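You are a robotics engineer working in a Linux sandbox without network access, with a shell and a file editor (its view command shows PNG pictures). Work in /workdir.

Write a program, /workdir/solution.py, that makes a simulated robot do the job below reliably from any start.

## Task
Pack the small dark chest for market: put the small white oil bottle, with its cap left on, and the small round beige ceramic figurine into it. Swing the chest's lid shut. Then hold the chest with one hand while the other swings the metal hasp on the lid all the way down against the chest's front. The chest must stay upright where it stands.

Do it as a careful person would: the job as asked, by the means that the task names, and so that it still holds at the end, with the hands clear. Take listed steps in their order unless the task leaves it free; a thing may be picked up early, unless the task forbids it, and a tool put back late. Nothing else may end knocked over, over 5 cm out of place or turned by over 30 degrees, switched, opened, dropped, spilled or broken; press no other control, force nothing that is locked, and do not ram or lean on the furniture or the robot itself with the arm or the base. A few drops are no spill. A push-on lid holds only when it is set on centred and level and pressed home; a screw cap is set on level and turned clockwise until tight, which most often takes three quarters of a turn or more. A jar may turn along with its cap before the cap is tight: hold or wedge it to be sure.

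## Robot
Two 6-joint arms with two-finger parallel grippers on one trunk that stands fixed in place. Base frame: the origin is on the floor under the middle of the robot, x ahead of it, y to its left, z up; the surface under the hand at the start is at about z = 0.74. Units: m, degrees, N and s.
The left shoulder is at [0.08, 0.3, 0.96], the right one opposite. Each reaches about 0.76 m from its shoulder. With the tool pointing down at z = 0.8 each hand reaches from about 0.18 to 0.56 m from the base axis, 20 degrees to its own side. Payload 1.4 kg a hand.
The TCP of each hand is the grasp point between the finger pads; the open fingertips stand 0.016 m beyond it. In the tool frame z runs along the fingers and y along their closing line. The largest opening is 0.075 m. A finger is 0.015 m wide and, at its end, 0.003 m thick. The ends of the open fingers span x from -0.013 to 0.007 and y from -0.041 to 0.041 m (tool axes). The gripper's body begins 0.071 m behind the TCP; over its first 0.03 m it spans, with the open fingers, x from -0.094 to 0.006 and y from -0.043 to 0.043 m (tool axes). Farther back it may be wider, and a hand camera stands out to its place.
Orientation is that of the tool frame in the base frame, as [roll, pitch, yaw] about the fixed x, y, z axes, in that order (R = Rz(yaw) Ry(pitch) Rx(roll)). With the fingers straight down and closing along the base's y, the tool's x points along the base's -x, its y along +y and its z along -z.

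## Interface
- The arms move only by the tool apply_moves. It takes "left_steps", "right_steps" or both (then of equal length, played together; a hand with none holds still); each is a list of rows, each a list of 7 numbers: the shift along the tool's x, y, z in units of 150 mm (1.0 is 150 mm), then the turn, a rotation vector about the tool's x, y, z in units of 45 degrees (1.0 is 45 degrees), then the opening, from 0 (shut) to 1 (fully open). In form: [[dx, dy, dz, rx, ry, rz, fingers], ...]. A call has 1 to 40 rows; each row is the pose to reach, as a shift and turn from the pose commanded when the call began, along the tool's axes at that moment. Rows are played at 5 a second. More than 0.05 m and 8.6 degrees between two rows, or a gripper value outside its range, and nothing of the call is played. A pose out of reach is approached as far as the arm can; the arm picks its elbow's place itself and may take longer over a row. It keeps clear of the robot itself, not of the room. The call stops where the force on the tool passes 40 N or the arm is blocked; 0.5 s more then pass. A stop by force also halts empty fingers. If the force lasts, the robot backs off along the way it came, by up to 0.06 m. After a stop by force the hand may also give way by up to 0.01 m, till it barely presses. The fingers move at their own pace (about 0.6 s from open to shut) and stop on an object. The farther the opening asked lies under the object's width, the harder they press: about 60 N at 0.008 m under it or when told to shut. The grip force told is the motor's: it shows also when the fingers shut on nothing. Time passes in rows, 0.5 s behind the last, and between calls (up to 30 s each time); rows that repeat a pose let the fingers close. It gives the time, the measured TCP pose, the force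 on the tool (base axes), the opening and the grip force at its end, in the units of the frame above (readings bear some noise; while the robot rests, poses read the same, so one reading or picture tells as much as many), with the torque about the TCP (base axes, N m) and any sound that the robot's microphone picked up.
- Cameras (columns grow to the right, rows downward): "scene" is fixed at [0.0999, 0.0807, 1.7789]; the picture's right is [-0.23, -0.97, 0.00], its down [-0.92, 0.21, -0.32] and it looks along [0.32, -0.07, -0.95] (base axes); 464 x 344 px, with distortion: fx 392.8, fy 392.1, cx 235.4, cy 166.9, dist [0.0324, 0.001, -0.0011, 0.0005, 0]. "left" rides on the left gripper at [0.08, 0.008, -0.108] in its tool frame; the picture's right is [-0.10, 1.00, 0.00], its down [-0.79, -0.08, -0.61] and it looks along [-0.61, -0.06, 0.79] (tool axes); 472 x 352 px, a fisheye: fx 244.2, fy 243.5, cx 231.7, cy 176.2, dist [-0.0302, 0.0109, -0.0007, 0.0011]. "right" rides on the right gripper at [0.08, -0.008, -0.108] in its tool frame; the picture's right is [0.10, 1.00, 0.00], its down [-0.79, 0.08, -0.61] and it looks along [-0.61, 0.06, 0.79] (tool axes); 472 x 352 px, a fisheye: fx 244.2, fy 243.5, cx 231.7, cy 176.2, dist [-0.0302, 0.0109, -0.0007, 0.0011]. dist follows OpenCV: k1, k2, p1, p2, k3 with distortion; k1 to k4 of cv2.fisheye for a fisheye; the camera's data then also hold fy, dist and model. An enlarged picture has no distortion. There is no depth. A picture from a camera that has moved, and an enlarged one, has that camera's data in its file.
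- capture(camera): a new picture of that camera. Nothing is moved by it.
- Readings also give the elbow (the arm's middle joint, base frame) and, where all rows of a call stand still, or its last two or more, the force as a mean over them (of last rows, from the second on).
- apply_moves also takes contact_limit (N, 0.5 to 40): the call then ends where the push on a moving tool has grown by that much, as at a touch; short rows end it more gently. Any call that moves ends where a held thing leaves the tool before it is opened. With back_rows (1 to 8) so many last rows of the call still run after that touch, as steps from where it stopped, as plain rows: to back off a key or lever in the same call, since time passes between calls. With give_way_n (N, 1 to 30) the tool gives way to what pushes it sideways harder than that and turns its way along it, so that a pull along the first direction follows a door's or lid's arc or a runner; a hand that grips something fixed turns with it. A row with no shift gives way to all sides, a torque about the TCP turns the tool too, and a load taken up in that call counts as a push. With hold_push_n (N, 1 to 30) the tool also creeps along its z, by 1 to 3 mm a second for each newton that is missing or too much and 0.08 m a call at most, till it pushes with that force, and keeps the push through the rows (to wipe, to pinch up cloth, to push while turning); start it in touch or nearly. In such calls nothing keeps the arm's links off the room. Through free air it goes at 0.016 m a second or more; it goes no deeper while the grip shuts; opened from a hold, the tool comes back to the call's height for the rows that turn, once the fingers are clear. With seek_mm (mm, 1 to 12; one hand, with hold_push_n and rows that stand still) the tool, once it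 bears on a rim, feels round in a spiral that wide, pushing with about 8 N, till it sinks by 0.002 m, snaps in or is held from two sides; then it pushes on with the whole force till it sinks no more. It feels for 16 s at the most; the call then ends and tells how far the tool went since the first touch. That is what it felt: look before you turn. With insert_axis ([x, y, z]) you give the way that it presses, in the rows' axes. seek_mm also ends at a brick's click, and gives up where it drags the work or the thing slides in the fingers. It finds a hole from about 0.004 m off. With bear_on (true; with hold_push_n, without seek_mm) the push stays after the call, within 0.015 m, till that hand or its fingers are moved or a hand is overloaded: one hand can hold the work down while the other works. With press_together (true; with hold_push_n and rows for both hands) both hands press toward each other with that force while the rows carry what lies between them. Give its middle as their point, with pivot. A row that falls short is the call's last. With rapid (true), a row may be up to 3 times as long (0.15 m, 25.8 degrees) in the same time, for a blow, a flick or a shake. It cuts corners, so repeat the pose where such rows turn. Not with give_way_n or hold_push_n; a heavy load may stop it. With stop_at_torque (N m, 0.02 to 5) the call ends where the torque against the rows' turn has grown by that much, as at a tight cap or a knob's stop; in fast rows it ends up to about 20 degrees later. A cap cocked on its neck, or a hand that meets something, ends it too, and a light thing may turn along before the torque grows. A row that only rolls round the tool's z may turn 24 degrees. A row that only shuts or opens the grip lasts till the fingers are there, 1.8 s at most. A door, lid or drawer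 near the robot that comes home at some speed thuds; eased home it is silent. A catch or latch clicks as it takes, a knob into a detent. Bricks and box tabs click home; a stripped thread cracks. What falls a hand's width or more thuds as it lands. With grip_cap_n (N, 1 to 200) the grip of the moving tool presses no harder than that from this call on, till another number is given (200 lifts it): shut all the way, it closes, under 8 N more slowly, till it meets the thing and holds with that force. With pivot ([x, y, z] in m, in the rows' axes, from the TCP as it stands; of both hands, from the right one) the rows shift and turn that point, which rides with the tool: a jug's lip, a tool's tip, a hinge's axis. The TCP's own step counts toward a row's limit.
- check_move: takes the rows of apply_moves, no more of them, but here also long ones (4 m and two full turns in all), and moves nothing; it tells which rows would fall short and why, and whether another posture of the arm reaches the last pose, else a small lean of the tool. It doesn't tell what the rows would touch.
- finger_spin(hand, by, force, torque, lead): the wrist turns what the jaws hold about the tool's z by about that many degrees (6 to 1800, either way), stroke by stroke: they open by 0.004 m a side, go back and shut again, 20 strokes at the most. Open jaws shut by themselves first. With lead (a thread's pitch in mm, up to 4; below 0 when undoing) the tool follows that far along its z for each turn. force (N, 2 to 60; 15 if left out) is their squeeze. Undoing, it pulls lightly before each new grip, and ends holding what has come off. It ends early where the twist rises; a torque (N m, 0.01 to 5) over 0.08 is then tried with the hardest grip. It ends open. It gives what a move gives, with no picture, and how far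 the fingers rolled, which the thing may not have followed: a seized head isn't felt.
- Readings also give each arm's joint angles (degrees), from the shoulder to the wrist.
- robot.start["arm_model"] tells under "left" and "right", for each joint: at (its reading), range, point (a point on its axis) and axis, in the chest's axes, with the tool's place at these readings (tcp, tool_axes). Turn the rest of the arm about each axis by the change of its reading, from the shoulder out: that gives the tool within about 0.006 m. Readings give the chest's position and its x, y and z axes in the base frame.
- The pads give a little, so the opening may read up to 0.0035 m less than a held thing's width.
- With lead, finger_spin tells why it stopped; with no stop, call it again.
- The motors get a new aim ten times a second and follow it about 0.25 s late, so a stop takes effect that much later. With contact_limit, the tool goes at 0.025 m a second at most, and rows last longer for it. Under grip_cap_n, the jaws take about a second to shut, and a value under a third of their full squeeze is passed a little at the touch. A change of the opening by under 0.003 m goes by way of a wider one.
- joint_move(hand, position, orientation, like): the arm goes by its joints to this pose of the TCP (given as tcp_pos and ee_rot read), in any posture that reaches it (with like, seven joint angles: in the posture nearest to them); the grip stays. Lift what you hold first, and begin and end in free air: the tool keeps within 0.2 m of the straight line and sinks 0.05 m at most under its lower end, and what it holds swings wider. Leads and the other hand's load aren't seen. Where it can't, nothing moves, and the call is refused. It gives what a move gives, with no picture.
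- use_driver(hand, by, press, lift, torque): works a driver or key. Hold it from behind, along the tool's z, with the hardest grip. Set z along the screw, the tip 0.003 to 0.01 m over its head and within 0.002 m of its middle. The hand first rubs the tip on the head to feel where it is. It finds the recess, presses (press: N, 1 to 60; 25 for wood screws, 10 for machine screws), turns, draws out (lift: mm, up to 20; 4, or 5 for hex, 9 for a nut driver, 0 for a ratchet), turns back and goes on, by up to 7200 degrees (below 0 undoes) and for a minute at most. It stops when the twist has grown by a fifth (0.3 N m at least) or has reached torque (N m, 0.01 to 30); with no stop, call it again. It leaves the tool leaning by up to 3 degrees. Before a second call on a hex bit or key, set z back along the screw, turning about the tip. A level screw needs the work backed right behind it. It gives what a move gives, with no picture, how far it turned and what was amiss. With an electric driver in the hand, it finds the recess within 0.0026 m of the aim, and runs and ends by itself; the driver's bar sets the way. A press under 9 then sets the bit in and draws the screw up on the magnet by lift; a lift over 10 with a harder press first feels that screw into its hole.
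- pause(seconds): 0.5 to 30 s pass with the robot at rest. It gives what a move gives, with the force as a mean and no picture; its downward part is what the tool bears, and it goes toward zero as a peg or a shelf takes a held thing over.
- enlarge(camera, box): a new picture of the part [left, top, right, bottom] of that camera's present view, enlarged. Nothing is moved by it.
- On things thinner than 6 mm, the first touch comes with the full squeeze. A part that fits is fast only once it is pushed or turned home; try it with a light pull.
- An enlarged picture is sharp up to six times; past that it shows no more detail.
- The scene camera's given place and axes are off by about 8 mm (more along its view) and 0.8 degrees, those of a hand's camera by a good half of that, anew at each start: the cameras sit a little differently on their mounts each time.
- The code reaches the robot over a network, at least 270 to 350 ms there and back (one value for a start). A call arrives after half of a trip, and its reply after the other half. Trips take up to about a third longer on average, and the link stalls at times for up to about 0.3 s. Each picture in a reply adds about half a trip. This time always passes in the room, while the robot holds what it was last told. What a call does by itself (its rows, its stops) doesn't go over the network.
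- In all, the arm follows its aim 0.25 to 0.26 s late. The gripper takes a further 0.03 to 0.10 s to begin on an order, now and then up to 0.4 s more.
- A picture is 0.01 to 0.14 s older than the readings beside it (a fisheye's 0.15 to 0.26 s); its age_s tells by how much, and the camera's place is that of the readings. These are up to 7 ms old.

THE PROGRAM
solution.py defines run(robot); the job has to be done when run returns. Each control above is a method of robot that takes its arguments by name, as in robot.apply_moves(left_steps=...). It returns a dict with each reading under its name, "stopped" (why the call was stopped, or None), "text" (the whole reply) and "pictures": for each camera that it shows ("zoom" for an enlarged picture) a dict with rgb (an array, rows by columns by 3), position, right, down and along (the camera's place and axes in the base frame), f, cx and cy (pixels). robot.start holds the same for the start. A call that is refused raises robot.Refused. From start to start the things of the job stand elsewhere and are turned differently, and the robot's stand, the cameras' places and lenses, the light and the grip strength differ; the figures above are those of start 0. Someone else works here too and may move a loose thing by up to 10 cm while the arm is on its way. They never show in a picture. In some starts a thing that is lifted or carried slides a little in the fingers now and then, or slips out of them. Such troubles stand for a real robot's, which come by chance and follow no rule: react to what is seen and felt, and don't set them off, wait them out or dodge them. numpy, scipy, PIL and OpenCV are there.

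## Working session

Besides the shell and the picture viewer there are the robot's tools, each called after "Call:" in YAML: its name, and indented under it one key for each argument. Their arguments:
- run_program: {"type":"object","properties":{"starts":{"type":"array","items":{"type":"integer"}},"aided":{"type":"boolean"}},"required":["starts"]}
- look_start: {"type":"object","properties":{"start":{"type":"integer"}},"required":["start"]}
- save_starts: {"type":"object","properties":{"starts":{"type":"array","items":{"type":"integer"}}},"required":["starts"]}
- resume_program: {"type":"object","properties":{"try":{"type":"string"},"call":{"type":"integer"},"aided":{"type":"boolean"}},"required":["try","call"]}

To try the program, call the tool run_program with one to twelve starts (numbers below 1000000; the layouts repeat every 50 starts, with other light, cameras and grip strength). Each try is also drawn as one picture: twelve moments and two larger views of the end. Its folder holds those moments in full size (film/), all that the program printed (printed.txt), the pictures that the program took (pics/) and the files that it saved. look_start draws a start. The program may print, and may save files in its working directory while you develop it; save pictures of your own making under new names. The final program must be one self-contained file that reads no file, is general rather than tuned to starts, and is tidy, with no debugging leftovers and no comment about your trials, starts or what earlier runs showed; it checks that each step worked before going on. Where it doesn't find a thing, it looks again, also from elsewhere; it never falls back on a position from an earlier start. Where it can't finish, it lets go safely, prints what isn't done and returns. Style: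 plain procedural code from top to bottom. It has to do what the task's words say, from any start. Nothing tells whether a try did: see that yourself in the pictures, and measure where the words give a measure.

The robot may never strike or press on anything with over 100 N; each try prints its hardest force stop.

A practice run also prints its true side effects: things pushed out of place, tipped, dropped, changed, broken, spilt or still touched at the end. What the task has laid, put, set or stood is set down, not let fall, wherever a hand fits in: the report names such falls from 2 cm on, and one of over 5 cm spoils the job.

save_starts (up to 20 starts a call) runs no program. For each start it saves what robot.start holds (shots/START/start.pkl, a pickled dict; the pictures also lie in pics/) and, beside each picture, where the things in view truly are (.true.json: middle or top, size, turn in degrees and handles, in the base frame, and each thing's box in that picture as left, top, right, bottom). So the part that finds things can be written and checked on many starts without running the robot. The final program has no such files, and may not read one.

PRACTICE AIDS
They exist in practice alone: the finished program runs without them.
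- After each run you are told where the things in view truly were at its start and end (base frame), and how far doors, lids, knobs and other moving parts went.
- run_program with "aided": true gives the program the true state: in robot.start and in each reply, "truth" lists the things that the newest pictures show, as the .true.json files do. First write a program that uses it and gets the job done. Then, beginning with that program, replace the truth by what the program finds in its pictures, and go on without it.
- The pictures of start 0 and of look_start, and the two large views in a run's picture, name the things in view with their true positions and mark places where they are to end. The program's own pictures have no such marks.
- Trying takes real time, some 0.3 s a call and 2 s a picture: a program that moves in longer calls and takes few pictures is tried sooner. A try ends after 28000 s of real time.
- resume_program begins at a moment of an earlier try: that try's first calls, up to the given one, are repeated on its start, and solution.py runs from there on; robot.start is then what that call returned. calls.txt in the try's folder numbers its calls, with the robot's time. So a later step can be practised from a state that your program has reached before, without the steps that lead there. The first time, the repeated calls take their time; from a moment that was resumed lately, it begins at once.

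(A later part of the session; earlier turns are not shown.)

```bash
cd /workdir && ls dev runs | tail -40 && wc -l dev/*.py && cat runs/037_start34/notes.txt | head -150
```

```text
023_start21
023_start22
023_start33
023_start35
023_start37
024_start19
025_start35
026_start19
027_start35
028_start21
029_start23
029_start24
029_start25
029_start26
029_start27
029_start28
029_start29
029_start30
030_start23
031_start23
032_start23
033_start23
034_start23
035_start23
036_start27
036_start28
036_start31
036_start32
036_start34
036_start38
036_start39
036_start6
037_start31
037_start34
037_start36
037_start39
037_start51
037_start53
037_start54
037_start55
   80 dev/base.py
   98 dev/old_p1.py
  186 dev/old_p2.py
  150 dev/p1_geometry.py
  262 dev/p2_vision.py
  166 dev/p3_arms.py
  240 dev/p4_look.py
  189 dev/p5_plan.py
  260 dev/p6_job.py
   52 dev/tail.py
   36 dev/x1.py
   21 dev/x2.py
   23 dev/x3.py
   30 dev/x4.py
   29 dev/x5.py
   30 dev/x6.py
 1852 total
0 t0       TRUTH chest [472.0 64.0 740.0] yaw 0.0 tilt 0 bottle [-40.0 -170.0 41.0] tilt 0 fig [27.0 217.0 37.0] tilt 0 lid 100.0 hasp 120.0
0 t0 ===== finding the things
2 t3 lids ((100 0.779 158))
3 t3 lids ((100 0.808 144) (90 0.575 101) (80 0.629 74.2) (70 0.571 67.4) (0 0.689 60.6))
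3 t3 scene chest [468.5 67.2 740.0] 0.416 0.808 100
3 t3 mount left [3.6 2.2 -5.2] 0.972
3 t3 mount right [-0.7 -1.5 3.1] 0.986
5 t3 sight bottle scene ([430.3 -104.9 753.4] [0.013 -0.006 1.000]) 0.875 49 
7 t3 sight figurine scene ([493.8 285.5 736.2] [0.003 -0.002 1.000]) 0.955 64.9 
7 t3 ===== packing the bottle
8 t3 lids ((100 0.797 152) (90 0.589 93.1) (80 0.581 70.3) (70 0.568 67.6) (0 0.601 55.3))
8 t3 scene chest [468.6 67.0 740.0] 0.449 0.797 100
10 t3 sight bottle scene ([430.8 -105.3 760.9] [0.018 -0.003 1.000]) 0.929 52 
10 t3 plan grip bottle left 0.0126 [-47.5 46.5 66.7 31.8 -0.0 0.0] -47.5 35
12 t31 sight chest left [3.5 -7.8 6.7] [-0.350 -1.918 0.543] 0.848 35.6
13 t31 sight bottle left ([437.5 -105.1 733.8] [0.038 -0.003 0.999]) 0.684 60.2 
13 t31 plan grip bottle left 0.0172 [-46.8 57.0 43.4 54.5 0.0 -0.0] -46.8 25
14 t41 go left [-1.227 -0.669 1.372] 0.211 0
15 t41 sight bottle left ([438.0 -101.2 747.2] [0.054 -0.018 0.998]) 0.646 66.6 
16 t43 go left [0.6 0.5 -2.9] 0.254 0
17 t43 sight bottle left ([436.7 -99.5 748.5] [0.063 -0.030 0.998]) 0.727 77.8 
19 t47 go left [0.195 1.034 -1.540] 0.129 1
20 t50       TRUTH bottle [-39.0 -168.0 42.0] tilt 0
20 t50 gripped 0.0228 [33.2 -2.9 72.3] [-0.480 0.027 -0.877]
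21 t52       TRUTH bottle [-40.0 -167.0 66.0] tilt 1
22 t52 sight bottle left ([436.2 -99.2 773.5] [0.066 -0.029 0.997]) 0.828 58 
22 t52 held [-1.963 0.225 1.521] [-0.469 0.029 -0.883] 0.0227
23 t59       TRUTH bottle [-3.0 -28.0 213.0] tilt 5
24 t59 sight chest left [-8.4 3.0 -3.4] [1.5 -2.4 0.1] 0.795 97
25 t62       TRUTH bottle [3.0 -32.0 202.0] tilt 4
25 t62 go left [-2.2 1.1 0.1] 0.461 0
26 t62 sight chest left [0.354 0.401 -1.109] [0.138 -0.103 -0.281] 0.789 94.6
27 t62 sight bottle left ([474.8 35.1 905.0] [-0.045 0.044 0.998]) 0.9 63 
27 t62 held [0.381 0.434 -1.345] [-0.447 0.030 -0.894] 0.0227
27 t62 release [13.4 -36.8 8.9] -72.9 34.6
28 t66       TRUTH bottle [9.0 -31.0 178.0] tilt 7
29 t67       TRUTH bottle [12.0 -33.0 182.0] tilt 8
29 t67 go left [0.913 -0.653 -0.463] 0.368 1
30 t67 sight chest left [-1.678 0.310 -0.937] [0.530 -0.825 0.290] 0.803 94
31 t70       TRUTH bottle [11.0 -31.0 125.0] tilt 7
31 t70 go left [-1.565 0.457 -1.997] 0.34 0
32 t70 sight chest left [1.147 -0.154 -0.863] [-0.185 0.172 -0.068] 0.812 91
33 t73       TRUTH bottle [11.0 -30.0 85.0] tilt 7
33 t73 go left [-0.918 1.504 -1.960] 0.311 0
34 t73 sight chest left [-0.424 1.500 -0.334] [0.208 0.119 -0.588] 0.628 68.5
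35 t75       TRUTH bottle [13.0 -30.0 60.0] tilt 8
35 t75 go left [-0.242 1.004 -0.294] 0.308 0
36 t77       TRUTH bottle [14.0 -32.0 50.0] tilt 8
36 t77 go left [-0.042 -0.896 1.206] 0.37 0
36 t77 letgo bottle
37 t79       TRUTH bottle [15.0 -37.0 48.0] tilt 0
38 t82       TRUTH bottle [16.0 -37.0 48.0] tilt 0
39 t82 sight chest left [0.722 1.220 0.461] [-0.479 -0.340 0.367] 0.874 96.1
41 t89 lids ((100 0.828 159) (90 0.46 76) (80 0.597 72.3) (70 0.585 68.5) (0 0.682 57.3))
41 t89 scene chest [468.4 66.8 740.0] 0.585 0.828 100
42 t89 sight bottle scene ([484.8 26.3 747.3] [0.010 0.028 1.000]) 0.82 38.5 inside
42 t89 ===== packing the figurine
43 t89 lids ((100 0.812 148) (90 0.392 65.4) (80 0.606 72.7) (70 0.592 69.9) (0 0.65 61.1))
43 t89 scene chest [468.4 66.9 740.0] 0.533 0.812 100
45 t89 sight figurine scene ([493.7 285.2 737.2] [0.005 -0.001 1.000]) 0.965 66.6 
45 t89 plan grip figurine left 0.0158 [-2.0 29.7 99.2 21.1 -0.0 0.0] -1.97 30
47 t108 sight chest left [-6.3 7.7 2.6] [-3.3 -4.0 1.1] 0.69 142
48 t108 sight figurine left ([494.8 285.1 737.4] [0.015 0.008 1.000]) 0.762 66.3 
48 t108 plan grip figurine left 0.0208 [-1.9 30.0 98.7 21.3 -0.0 0.0] -1.89 30
49 t118 go left [-0.336 -0.100 -0.923] 0.0778 0
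50 t118 sight figurine left ([491.9 287.0 742.4] [0.016 0.002 1.000]) 0.702 66.6 
52 t121 go left [-0.2 -0.2 -2.8] 0.383 1
53 t121 sight figurine left ([490.9 288.0 742.6] [0.039 0.002 0.999]) 0.78 75.7 
54 t123 go left [-0.671 -0.771 -0.160] 0.194 0
55 t126       TRUTH fig [27.0 217.0 38.0] tilt 0
55 t126 gripped 0.0255 [27.3 0.8 54.3] [-0.533 -0.000 -0.846]
56 t128       TRUTH fig [21.0 218.0 59.0] tilt 2
57 t128       TRUTH fig [22.0 218.0 59.0] tilt 2
57 t128 sight figurine left ([484.8 288.8 765.2] [0.035 -0.008 0.999]) 0.819 59.8 
57 t128 held [-0.258 0.661 1.284] [-0.508 -0.005 -0.862] 0.0255
58 t136       TRUTH fig [-0.0 -2.0 209.0] tilt 1
59 t136 sight chest left [2.6 -13.8 -2.2] [-1.723 0.094 -0.807] 0.902 95.6
60 t138       TRUTH fig [-2.0 14.0 190.0] tilt 1
61 t140       TRUTH fig [1.0 13.0 200.0] tilt 1
61 t140 go left [-0.693 0.006 -0.407] 0.206 1
62 t140 sight chest left [0.759 1.316 -0.250] [-0.000 0.460 0.071] 0.896 97.7
63 t140 sight figurine left ([467.7 80.2 905.9] [-0.022 0.002 1.000]) 0.822 59.2 
63 t140 held [0.9 -0.2 -2.3] [-0.479 -0.001 -0.878] 0.0255
63 t140 release [4.6 12.0 21.1] 0.454 32.6
64 t144       TRUTH fig [3.0 14.0 181.0] tilt 3
64 t144 go left [-1.990 1.490 -0.663] 0.552 0
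65 t144 sight chest left [0.416 1.166 0.921] [-0.070 0.250 0.253] 0.931 108
66 t147       TRUTH fig [3.0 13.0 132.0] tilt 4
67 t148       TRUTH fig [4.0 12.0 133.0] tilt 4
67 t148 go left [-0.9 0.6 -2.7] 0.398 1
68 t148 sight chest left [-0.556 0.285 -0.193] [0.060 -0.204 -0.043] 0.915 108
69 t150       TRUTH fig [1.0 13.0 93.0] tilt 3
70 t152       TRUTH fig [3.0 12.0 92.0] tilt 3
72 t154       TRUTH fig [2.0 12.0 92.0] tilt 3
72 t154 go left [-2.7 0.5 -2.6] 0.534 2
73 t154 sight chest left [-0.782 -0.089 -0.630] [0.052 -0.574 0.009] 0.784 103
74 t157       TRUTH fig [-0.0 12.0 65.0] tilt 2
75 t158       TRUTH fig [5.0 10.0 66.0] tilt 3
75 t158 go left [0.489 -0.248 -1.496] 0.392 1
76 t158 sight chest left [-0.040 -1.110 0.102] [0.032 0.441 -0.376] 0.878 119
77 t160       TRUTH fig [4.0 11.0 55.0] tilt 3
77 t160 go left [-1.552 -0.759 -1.194] 0.583 0
78 t160 sight chest left [0.296 0.756 0.093] [-0.100 -0.055 0.136] 0.92 109
78 t160 letgo figurine
79 t163       TRUTH fig [9.0 10.0 44.0] tilt 0
80 t167       TRUTH fig [9.0 11.0 44.0] tilt 0
81 t167 sight chest left [0.952 0.108 0.605] [-0.061 0.368 0.241] 0.931 121
83 t173 lids ((100 0.813 156) (90 0.448 76.2) (80 0.623 75.3) (70 0.56 69.4) (0 0.721 62.7))
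83 t173 scene chest [468.3 66.9 740.0] 0.554 0.813 100
84 t173 sight figurine scene ([477.3 77.6 745.5] [-0.003 0.020 1.000]) 0.626 37.6 inside
84 t173 ===== shutting the lid
85 t173 lids ((100 0.811 150) (90 0.607 100) (80 0.637 75.1) (70 0.583 66.5) (0 0.733 63))
85 t173 scene chest [468.3 67.0 740.0] 0.5 0.811 100
85 t173 roles left {'push': 0.0, 'hold': 0.001, 'lower': 0.017, 'swing': 0.007, 'press': 0.004}
87 t182 sight chest right [4.2 4.8 -4.6] [-4.5 3.6 1.0] 0.587 69.2
89 t184 sight chest right [2.0 -6.1 -7.6] [0.105 0.409 -0.163] 0.722 65
90 t187 go right [-0.2 -0.1 -2.9] 0.574 0
92 t193 sight chest left [-7.5 7.1 1.6] [0.1 -4.2 -1.7] 0.864 190
93 t196 go left [1.2 0.6 -3.0] 0.212 0
94 t202       TRUTH fig [9.0 10.0 44.0] tilt 0 lid 47.7
95 t204       TRUTH chest [472.0 62.9 740.0] yaw -1.0 tilt 0 bottle [16.6 -36.6 48.0] tilt 0 fig [9.8 11.3 44.0] tilt 0 lid 47.4
96 t209       TRUTH chest [473.0 62.9 740.0] yaw -1.0 tilt 0 bottle [15.7 -37.6 48.0] tilt 0 fig [8.8 10.3 44.0] tilt 0 lid 10.5
97 t217       TRUTH chest [473.0 62.0 740.0] yaw 0.0 tilt 0 bottle [16.0 -37.0 48.0] tilt 0 fig [9.0 10.0 44.0] tilt 0 lid -0.0
101 t230 lids ((100 0.361 76.5) (90 0.371 73) (80 0.367 62.5) (70 0.359 57.7) (0 0.853 76.8))
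101 t230 scene chest [469.0 64.8 740.0] 0.323 0.853 0
101 t230 ===== swinging the hasp down
102 t230 lids ((100 0.298 67.3) (90 0.342 69) (80 0.36 62) (70 0.346 55) (0 0.885 79.7))
102 t230 scene chest [469.3 64.5 740.0] 0.323 0.885 0
102 t230 roles left {'push': 0.0, 'hold': 0.0, 'lower': 0.014, 'swing': 0.005, 'press': 0.003}
104 t238 sight chest right [3.9 3.4 -1.9] [-1.8 2.4 -3.7] 0.885 34.5
105 t241 go right [-0.469 -0.366 -0.412] 0.135 0
106 t241 sight chest right [0.3 -5.3 -2.4] [0.117 -0.206 -1.000] 0.736 46.3
108 t247 sight chest left [0.7 -5.7 13.1] [-0.2 0.4 4.9] 0.761 76.9
109 t249 go left [0.506 -0.751 -1.438] 0.176 0
110 t249 sight chest left [3.0 -0.3 -1.7] [1.112 0.821 -0.180] 0.757 75.7
113 t254       TRUTH hasp 119.9
113 t254 go right [2.9 -1.0 2.0] 0.738 2
114 t256 bear right 0 [3.0 0.7 16.3] [0.1 -1.3 4.9]
115 t259       TRUTH chest [471.0 62.9 740.0] yaw -1.0 tilt 0 bottle [16.7 -37.6 48.0] tilt 0 fig [9.8 10.3 44.0] tilt 0 hasp 119.8
115 t259 squeeze 0.0608 2.9 [2.5 2.4 20.8] [1.2 -0.1 3.9]
116 t264       TRUTH hasp 22.2
117 t267       TRUTH fig [8.8 10.3 44.0] tilt 0 hasp 22.1
118 t268 go left [1.532 -0.685 1.397] 0.576 0
119 t268 sight chest left [-0.7 -1.8 -7.5] [-0.915 -0.850 0.923] 0.697 84.3
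120 t274       TRUTH hasp 8.0
121 t275       TRUTH fig [9.8 10.3 44.0] tilt 0 hasp -0.0
121 t275 bear left -3 [-2.5 -1.1 0.1] [-6.8 1.5 2.8]
122 t276 bear left -1 [-3.6 -1.1 -0.9] [-6.7 2.0 4.5]
124 t280 SOUND right hand out of reach, approached as far as the arm can: row 1 (row 1: the arm can't take that pose from this posture; short by 0.0 m and 5.0 degrees)
124 t280 !!!!! swinging the hasp down a move ended early: the right hand does not reach that far
```

```bash
cd /workdir && cat dev/p1*.py dev/p2*.py
```

```text
"""Pack the oil bottle and the figurine into the chest, ease the lid shut, hold the chest and swing the hasp down.

Lengths are in metres and angles in degrees. A pose is a pair (position, rotation matrix).
The chest's frame has its origin under the middle of the box, x towards its back, y to its left and z up.
"""
from functools import partial
from itertools import product
from types import SimpleNamespace

import cv2
import numpy as np
from scipy.spatial.transform import Rotation

SIDE = {"left": 1, "right": -1}
TABLE = 0.74
FULL_OPENING = 0.075
ATTEMPTS = 10
UP = np.array([0.0, 0.0, 1.0])

# An arm: its links, the limits of its six joints, and how far each joint trails its command through friction.
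ARM_BASE, SHOULDER, LINKS = np.array([0.06, 0.3, 0.9602]), 0.02, np.array([0.2639, 0.2523, 0.0741])
WRIST_IN_TOOL = np.array([-0.044, 0.0, -0.166])
LOWEST, HIGHEST = np.array([-145, -48, 12, -72, -86, -116]), np.array([145, 115, 159, 100, 86, 116])
LEAST_BEND, TRAIL = 22, np.array([0.17, 0.5, 0.48, 0.38, 0.32, 0.27])
CAMERA_IN_TOOL, BODY_FRONT, BODY_TOP, SHOULDER_ROOM = np.array([0.08, 0.0, -0.108]), 0.2, 0.89, 0.23
FAST, CARRY, SLOW, CREEP = 0.03, 0.018, 0.006, 0.001

# A hand: where the pads take a thing, the fingertip's leading corner, and how much wider than a thing the fingers open.
PADS, TIP = np.array([-0.003, 0.0, 0.005]), np.array([-0.004, 0.0, 0.016])
CLEARANCE, RELEASE, GRIP_FORCE = 0.026, 0.007, 30
HOLD_OPENING, HOLD_FORCE, NEAREST_VIEW = 0.06, 10, 0.045

# The chest: half depth, half width, height of the rim, and the lid's section as (from the hinge, above its underside).
DEPTH, WIDTH, RIM, WALL, FLOOR = 0.05, 0.07, 0.135, 0.007, 0.007
HINGE, LID_OPEN = np.array([0.0515, 0.0, 0.1357]), 100.0
LID_ANGLES = np.arange(100.0, 54, -5)
LID_SECTION = [(0.0, 0.0), (0.003, 0.019), (0.0097, 0.031), (0.021, 0.039), (0.035, 0.0438), (0.05, 0.045),
               (0.065, 0.0438), (0.079, 0.039), (0.0903, 0.031), (0.097, 0.019), (0.1, 0.0)]
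HASP_OPEN, HASP_DOWN, HASP_LENGTH, HASP_LIP, HASP_HALF_WIDTH = 120.0, 4.0, 0.048, 0.012, 0.011

# The two things are round: each is two convex parts, given as rings of (radius, height).
# Each is gripped near its top and goes into its own part of the chest.
BOTTLE = SimpleNamespace(name="bottle", radius=0.015, height=0.086, grip_height=0.078, grip_width=0.024, warmth=-30,
                         shade=2.0, creases=[(0.0115, 0.0655, -1), (0.0118, 0.0855, 1)],
                         mark=(0.014, 0.078), lying=(90,), most_lean=12, spot=np.array([0.016, -0.039]),
                         rings=[[(0.0137, 0.0), (0.015, 0.002), (0.015, 0.0513), (0.0076, 0.0655)],
                                [(0.0115, 0.0655), (0.012, 0.07), (0.012, 0.085), (0.011, 0.086)]])
FIGURINE = SimpleNamespace(name="figurine", radius=0.0275, height=0.075, grip_height=0.058, grip_width=0.027, warmth=14,
                           shade=0.7, creases=[],
                           mark=(0.026, 0.025), lying=(102, 112), most_lean=20, spot=np.array([0.006, 0.012]),
                           rings=[[(0.022, 0.0), (0.0275, 0.015), (0.0235, 0.0338), (0.0093, 0.0472)],
                                  [(0.0093, 0.0472), (0.0138, 0.0584), (0.0041, 0.075)]])


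# ---------------------------------------------------------------- geometry

def turn(vector):
    """Rotation matrix of a rotation vector in degrees."""
    return Rotation.from_rotvec(np.array(vector, float), degrees=True).as_matrix()


def turn_of(matrix):
    return Rotation.from_matrix(matrix).as_rotvec(degrees=True)


def yaw(angle):
    return turn([0, 0, angle])


def heading_of(vector):
    return np.degrees(np.arctan2(vector[1], vector[0]))


def unit(vectors):
    return vectors / (np.linalg.norm(vectors, axis=-1, keepdims=True) + 1e-12)


def aim(heading, tilt, roll=0.0):
    """Tool axes with the fingers raised by tilt from straight down towards the heading."""
    return yaw(heading) @ turn([0, -tilt, 0]) @ np.diag([-1.0, 1.0, -1.0]) @ yaw(roll)


def out_of(frame, points):
    """Points given in a frame, in the axes that the frame itself is given in."""
    return np.asarray(points, float) @ frame[1].T + frame[0]


def into(frame, points):
    return (np.asarray(points, float) - frame[0]) @ frame[1]


def chain(frame, pose):
    return out_of(frame, pose[0]), frame[1] @ pose[1]


def seen_from(frame, pose):
    return into(frame, pose[0]), frame[1].T @ pose[1]


def shifted(pose, shift):
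    return pose[0] + shift, pose[1]


def turned(pose, vector, pivot):
    swing = turn(vector)
    return pivot + swing @ (pose[0] - pivot), swing @ pose[1]


def apart(first, second):
    """Distance and angle between two poses."""
    return np.linalg.norm(second[0] - first[0]), np.linalg.norm(turn_of(first[1].T @ second[1]))


def turn_between(first, second):
    """The shortest turn that takes one direction to another."""
    axis = np.cross(first, second)
    return unit(axis) * np.degrees(np.arctan2(np.linalg.norm(axis), np.dot(first, second)))


def lid_frame(angle):
    """The lid in the chest's frame: x towards its hinge, z out of its dome."""
    return turned((np.array([DEPTH, 0.0, RIM + 0.001]), np.eye(3)), [0, angle, 0], HINGE)


def hasp_frame(lid, angle):
    """The hasp in the chest's frame: it hangs along -z from its pivot, and its lip stands out along -x."""
    return out_of(lid_frame(lid), [-2 * DEPTH - 0.004, 0, 0.009]), turn([0, lid + angle, 0])


def finger_section(z):
    """Where a finger's slanted edge lies along the tool's x, and how thick the finger is, at this place along its z."""
    edge = np.interp(z, [-0.052, -0.048, -0.042, -0.03, -0.012, 0.016], [-0.094, -0.075, -0.062, -0.047, -0.031, -0.007])
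    return edge, np.interp(z, [-0.052, -0.012, 0.016], [0.024, 0.008, 0.003])


def finger_points(opening, side, step=0.004):
    """Points on the surface of one finger, in the tool's frame."""
    points = []
    for z in np.arange(0.016, -0.0761, -step):
        edge, thickness = finger_section(z)
        points += [(x, side * (opening / 2 + thickness), z) for x in np.linspace(edge, 0.006, 6)]
        points += [(x, side * opening / 2, z) for x in (edge, 0.006)]
    return np.array(points)


def palm_points():
    """Points on the gripper's body and the wrist, in the tool's frame."""
    plate = [(x, y, z) for x in np.linspace(-0.094, 0.006, 6) for y in np.linspace(-0.043, 0.043, 5) for z in (-0.071, -0.095)]
    motor = [(-0.044 + 0.032 * np.cos(a), 0.032 * np.sin(a), z) for a in np.radians(range(0, 360, 45)) for z in (-0.12, -0.15, -0.18)]
    return np.array(plate + motor)


# ---------------------------------------------------------------- pictures and outlines

def camera_frame(picture):
    return picture["position"], np.column_stack([picture["right"], picture["down"], picture["along"]])


def taken_from(picture, frame):
    return dict(picture, position=frame[0], right=frame[1][:, 0], down=frame[1][:, 1], along=frame[1][:, 2])


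def project(picture, points):
    """Pixels at which points of the base frame appear."""
    x, y, z = np.moveaxis(into(camera_frame(picture), points), -1, 0)
    k = picture.get("dist")
    if picture.get("model") == "fisheye":
        off_axis = np.hypot(x, y) + 1e-12
        angle = np.arctan2(off_axis, z)
        gain = angle * np.polyval([k[3], k[2], k[1], k[0], 1], angle ** 2) / off_axis
        x, y = x * gain, y * gain
    else:
        x, y = x / np.maximum(z, 1e-3), y / np.maximum(z, 1e-3)
        if k is not None:
            r2 = x * x + y * y
            gain = np.polyval([k[4], k[1], k[0], 1], r2)
            x, y = (x * gain + 2 * k[2] * x * y + k[3] * (r2 + 2 * x * x),
                    y * gain + 2 * k[3] * x * y + k[2] * (r2 + 2 * y * y))
    return np.stack([picture["cx"] + picture["f"] * x, picture["cy"] + picture.get("fy", picture["f"]) * y], -1)


def sight_line(picture, pixel):
    """Direction in the base frame along which a pixel looks."""
    lens = np.array([[picture["f"], 0, picture["cx"]], [0, picture.get("fy", picture["f"]), picture["cy"]], [0, 0, 1]])
    undistort = cv2.fisheye.undistortPoints if picture.get("model") == "fisheye" else cv2.undistortPoints
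    x, y = undistort(np.array([[pixel]], float), lens, np.array(picture.get("dist", np.zeros(4)), float))[0, 0]
    return unit(camera_frame(picture)[1] @ [x, y, 1.0])


def lightness(picture):
    """Brightness on a scale on which a step of 1 is a clear edge in any light."""
    grey = cv2.GaussianBlur(picture["rgb"].astype(np.float32).mean(2), (0, 0), 0.7)
    return 9 * np.sqrt((grey + 3) / np.percentile(grey, 85)).astype(np.float32)


def unlike(picture, thing):
    """How little each pixel has of the thing's colour, whatever the shade.

    The figurine is yellower than the table. The bottle is bluer, and its cap is much darker.
    """
    rgb = cv2.GaussianBlur(picture["rgb"].astype(np.float32), (0, 0), 0.8)
    red, green, blue = np.moveaxis(np.log(rgb + 20), -1, 0)
    image = thing.warmth * (blue - (red + green) / 2)
    if thing is BOTTLE:
        image += 7 * np.minimum(rgb.mean(2) / np.percentile(rgb, 70), 0.55)
    return image.astype(np.float32)


def contrasts(picture, thing):
    """Layers of which at least one rises across the thing's outline: it may be darker or lighter than what is behind it."""
    shade = thing.shade * lightness(picture)
    return np.dstack([unlike(picture, thing), shade, -shade])


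def sample(image, pixels):
    pixels = np.asarray(pixels, np.float32)
    return np.atleast_3d(cv2.remap(image, pixels[..., 0], pixels[..., 1], cv2.INTER_LINEAR, borderMode=cv2.BORDER_REPLICATE))


def edge_points(start, end, bright, step):
    """Rows of (point, direction along the edge, direction to its bright side) for a straight edge."""
    start, end = np.asarray(start, float), np.asarray(end, float)
    count = max(1, round(np.linalg.norm(end - start) / step))
    return [(start + (end - start) * (i + 0.5) / count, unit(end - start), bright) for i in range(count)]


def silhouette(parts, eye, step):
    """The outline that convex parts, given by their corners, show together to an eye; it is dark on the inside."""
    view = unit(np.vstack(parts).mean(0) - eye)
    across = unit(np.cross(view, [0.13, 0.27, 0.95]))

    def flat(points):
        rays = points - eye
        return (1000 * rays @ np.column_stack([across, np.cross(view, across)]) / np.maximum(rays @ view, 1e-3)[:, None]).astype(np.float32)

    rims = [part[cv2.convexHull(flat(part), returnPoints=False)[:, 0]] for part in parts]
    outline = []
    for rim in rims:
        rows = []
        for start, end in zip(rim, np.roll(rim, -1, 0)):
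            outward = unit(np.cross(end - start, start - eye))
            rows += edge_points(start, end, outward * np.sign(outward @ (start - rim.mean(0))), step)
        rows = np.array(rows)
        for other in (flat(other) for other in rims if other is not rim):
            rows = rows[[cv2.pointPolygonTest(other, (float(x), float(y)), False) < 0 for x, y in flat(rows[:, 0])]]
        outline.append(rows)
    return np.concatenate(outline)


def chest_outline(eye, lid):
    """The dark chest's silhouette, and those edges of its pale straps, its opening and its lid that show to the eye."""
    def facing(rows, *normals):
        return [row for row in rows if all(unit(eye - row[0]) @ normal > 0.15 for normal in normals)]

    box = np.array([(x * (DEPTH - dx), y * (WIDTH - dy), RIM / 2 + z * (RIM / 2 - dz))
                    for x in (-1, 1) for y in (-1, 1) for z in (-1, 1) for dx, dy, dz in 0.0012 * (1 - np.eye(3))])
    dome = out_of(lid_frame(lid), [(-along, y, up) for along, up in LID_SECTION for y in (-WIDTH, WIDTH)])
    rows = list(silhouette([box, dome], eye, 0.007))
    front, side = np.array([-1.0, 0, 0]), np.array([0, np.sign(eye[1]), 0])
    for y, bright in ((-0.0508, 1), (-0.0402, -1), (0.0402, 1), (0.0508, -1)):
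        rows += facing(edge_points((-DEPTH - 0.001, y, 0.004), (-DEPTH - 0.001, y, 0.13), (0, bright, 0), 0.01), front)
    for z, bright in ((0.012, -1), (0.0625, 1), (0.0725, -1), (0.123, 1)):
        middle = (WIDTH + 0.001) * side + z * UP
        rows += facing(edge_points(middle - 0.045 * front, middle + 0.045 * front, bright * UP, 0.01), side)
    if lid:
        for reach, along in ((WIDTH - WALL, 0.04 * front), (WIDTH, 0.045 * front)):
            middle = reach * side + RIM * UP
            rows += facing(edge_points(middle - along, middle + along, side, 0.01), side, UP)
        middle = (DEPTH - WALL) * front + RIM * UP
        rows += facing(edge_points(middle - 0.06 * side, middle + 0.06 * side, front, 0.008), UP)
        middle, axes = out_of(lid_frame(lid), 2 * DEPTH * front), lid_frame(lid)[1]
        rows += facing(edge_points(middle - 0.06 * side, middle + 0.06 * side, axes @ UP, 0.007), axes @ front, -axes @ UP)
    rows = np.array(rows)
    cells = np.round(unit(rows[:, 0] - eye) * np.linalg.norm(eye - 0.1 * UP) / 0.004)
    return rows[np.unique(cells, axis=0, return_index=True)[1]]


def hasp_outline(eye):
    """The long sides of the hasp's plate and the rim of its lip."""
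    corners = [(-0.001, HASP_HALF_WIDTH, -0.006), (-0.001, HASP_HALF_WIDTH, -HASP_LENGTH), (-HASP_LIP, HASP_HALF_WIDTH, -HASP_LENGTH)]
    rows = edge_points(corners[2], np.multiply(corners[2], [1, -1, 1]), (1, 0, 1), 0.001)
    for side in (1, -1):
        for start, end in zip(corners, corners[1:]):
            rows += edge_points(np.multiply(start, [1, side, 1]), np.multiply(end, [1, side, 1]), (0, -side, 0), 0.003)
    return np.array(rows)


def thing_parts(thing):
    angles = np.radians(range(0, 360, 15))
    return [np.array([(r * np.cos(a), r * np.sin(a), z) for r, z in rings for a in angles]) for rings in thing.rings]


def thing_outline(eye, thing):
    """The thing's silhouette and the near halves of its creases."""
    spokes = np.array([yaw(angle)[:, 0] for angle in range(0, 360, 15)])
    rows = [(radius * spoke + z * UP, np.cross(UP, spoke), bright * UP) for radius, z, bright in thing.creases
            for spoke in spokes if unit(eye - radius * spoke - z * UP) @ spoke > 0.2]
    return np.array([*silhouette(thing_parts(thing), eye, 0.003), *rows])


def finger_outline(opening):
    """The edges of its own dark fingers that a hand's camera sees against the table."""
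    rows = []
    for side in (1, -1):
        outer = [(0.006, side * (opening / 2 + thickness), z) for z, thickness in ((0.012, 0.0032), (-0.0117, 0.0074), (-0.046, 0.0217))]
        inner = [(x, side * opening / 2, z) for z, x in ((0.012, -0.0103), (0.0, -0.017), (-0.03, -0.0365))]
        for line, bright, step in ((outer, side, 0.003), (inner, -side, 0.004)):
            for start, end in zip(line, line[1:]):
                rows += edge_points(start, end, (0, bright, 0), step)
        tip = [(0.006, side * (opening / 2 + thickness), 0.0152) for thickness in (0.0007, 0.0015)]
        rows += edge_points(*tip, (1, 0, 1), 0.0003)
    return np.array(rows)


def cover(picture, parts, margin):
    """True where convex parts, given by their corners, fill the picture."""
    mask = np.zeros(picture["rgb"].shape[:2], np.uint8)
    for points in parts:
        cv2.fillConvexPoly(mask, cv2.convexHull(np.clip(project(picture, points), -5000, 5000).astype(np.int32)), 1)
    size = 2 * int(np.radians(margin) * picture["f"]) + 1
    return cv2.dilate(mask, np.ones((size, size), np.uint8)) > 0


def draw_outline(picture, outline, pose, hidden):
    """Points of an outline that the picture can show at this pose, their pixels, and unit steps to their bright side."""
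    rows = outline(into(pose, picture["position"]))
    pixels, along, bright = (project(picture, out_of(pose, rows[:, 0] + shift)) for shift in (0, 1e-4 * rows[:, 1], 1e-4 * rows[:, 2]))
    normals = unit((along - pixels) @ [[0, 1], [-1, 0]])
    normals *= np.sign(np.sum(normals * (bright - pixels), 1))[:, None]
    height, width = picture["rgb"].shape[:2]
    keep = np.all((pixels > 3) & (pixels < [width - 4, height - 4]), 1)
    if hidden is not None:
        keep[keep] = ~hidden[pixels[keep, 1].astype(int), pixels[keep, 0].astype(int)]
    return rows[keep, 0], pixels[keep], normals[keep]


def search(picture, image, outline, guesses, span, stride, hidden=None):
    """Slide each guess's outline over the picture by up to span pixels; gives (score, pose, guess), best first."""
    soft = cv2.GaussianBlur(image, (0, 0), 0.6 * stride)
    slope = np.stack([np.atleast_3d(cv2.Sobel(soft, cv2.CV_32F, dx, 1 - dx)) * stride / 4 for dx in (1, 0)], -1)
    if hidden is not None:
        slope[hidden] = 0
    slope = np.pad(slope, [(span + 1, span + 1)] * 2 + [(0, 0)] * 2)
    steps = np.arange(-span, span + 1, stride)
    shifts = np.stack(np.meshgrid(steps, steps), -1).reshape(-1, 2)
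    found = []
    for guess in guesses:
        _, pixels, normals = draw_outline(picture, outline, guess, None)
        if len(pixels) < 12:
            continue
        columns, rows = np.moveaxis(np.round(pixels).astype(int) + span + 1 + shifts[:, None], -1, 0)
        scores = np.clip(np.einsum("splk,pk->spl", slope[rows, columns], normals).max(2), -0.3, 1).sum(1) / np.sqrt(len(pixels))
        middle = pixels.mean(0)
        swing = turn_between(sight_line(picture, middle), sight_line(picture, middle + shifts[scores.argmax()]))
        found.append((scores.max(), turned(guess, swing, picture["position"]), guess))
    return sorted(found, key=lambda item: -item[0])


def fit(picture, image, outline, pose, guess, pivot, shift_spread, turn_spread, reach, hidden=None):
    """Pull an outline onto the picture's edges, within reach pixels.

    The result may differ from the guess by about the given shift and the given turn round the pivot.
    Gives the pose, the share of the outline that lies on an edge, and the number of its points that do.
    """
    spread = np.concatenate([np.broadcast_to(shift_spread, 3), np.broadcast_to(turn_spread, 3)]).astype(float)

    def moved(change):
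        return shifted(turned(guess, change[3:], pivot), change[:3])

    change = np.concatenate([np.zeros(3), turn_of(pose[1] @ guess[1].T)])
    change[:3] = pose[0] - moved(change)[0]
    for limit in np.maximum(reach * np.array([1, 1, 0.7, 0.5, 0.35, 0.25, 0.25]), 2.5):
        points, pixels, normals = draw_outline(picture, outline, moved(change), hidden)
        if len(points) < 12:
            return moved(change), 0.0, 0
        offsets = np.arange(-limit - 1.5, limit + 1.6, 0.5)
        profiles = sample(image, pixels[:, None] + offsets[:, None] * normals[:, None])
        steps, offsets = (profiles[:, 6:] - profiles[:, :-6]).max(2), offsets[3:-3]
        peak = (np.minimum(steps, 1 + 0.2 * steps) * np.exp(-0.5 * (offsets / limit) ** 2)).argmax(1)
        height = steps[np.arange(len(peak)), peak]
        crest = np.maximum(steps - 0.6 * height[:, None], 0) * (abs(offsets - offsets[peak, None]) <= 2) + 1e-9
        misses = crest @ offsets / crest.sum(1)
        strength = np.clip(1.5 * height - 0.4, 0, 1)
        slopes = np.column_stack([np.sum((project(picture, out_of(moved(change + nudge), points)) - pixels) * normals, 1)
                                  for nudge in np.diag(spread * 1e-3)]) * 1e3
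        update = np.zeros(6)
        for _ in range(4):
            weights = strength / (1 + ((misses - slopes @ update) / (0.3 * limit)) ** 2) / (0.5 * limit) ** 2
            update = np.linalg.solve(slopes.T * weights @ slopes + np.eye(6), slopes.T * weights @ misses - change / spread)
        change = change + update * spread
    hits = (abs(misses - slopes @ update) < max(1.0, 0.3 * limit)) * strength
    return moved(change), hits.mean(), hits.sum()


def spots(image, radius):
    """Pixels at which the image has a dark spot of about this radius, the clearest first."""
    soft = cv2.GaussianBlur(image, (0, 0), 0.15 * radius)
    ring = [np.roll(soft, np.round(1.8 * radius * yaw(angle)[:2, 0]).astype(int), (0, 1)) for angle in range(0, 360, 24)]
    score = np.sort(ring, 0)[2] - cv2.GaussianBlur(image, (0, 0), 0.4 * radius)
    rows, columns = np.nonzero((score == cv2.dilate(score, np.ones((int(3 * radius),) * 2))) & (score > 0.6))
    return np.column_stack([columns, rows])[np.argsort(-score[rows, columns])]


def at_height(picture, direction, height):
    """Where a line of sight comes down to this height."""
    return picture["position"] + direction * (height - picture["position"][2]) / min(direction[2], -1e-3)


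def stood_like(picture, pose, guess, middle):
    """The guess, moved at its own height until its middle is seen where the pose has it."""
    point = out_of(guess, middle)
    return shifted(guess, at_height(picture, out_of(pose, middle) - picture["position"], point[2]) - point)
```

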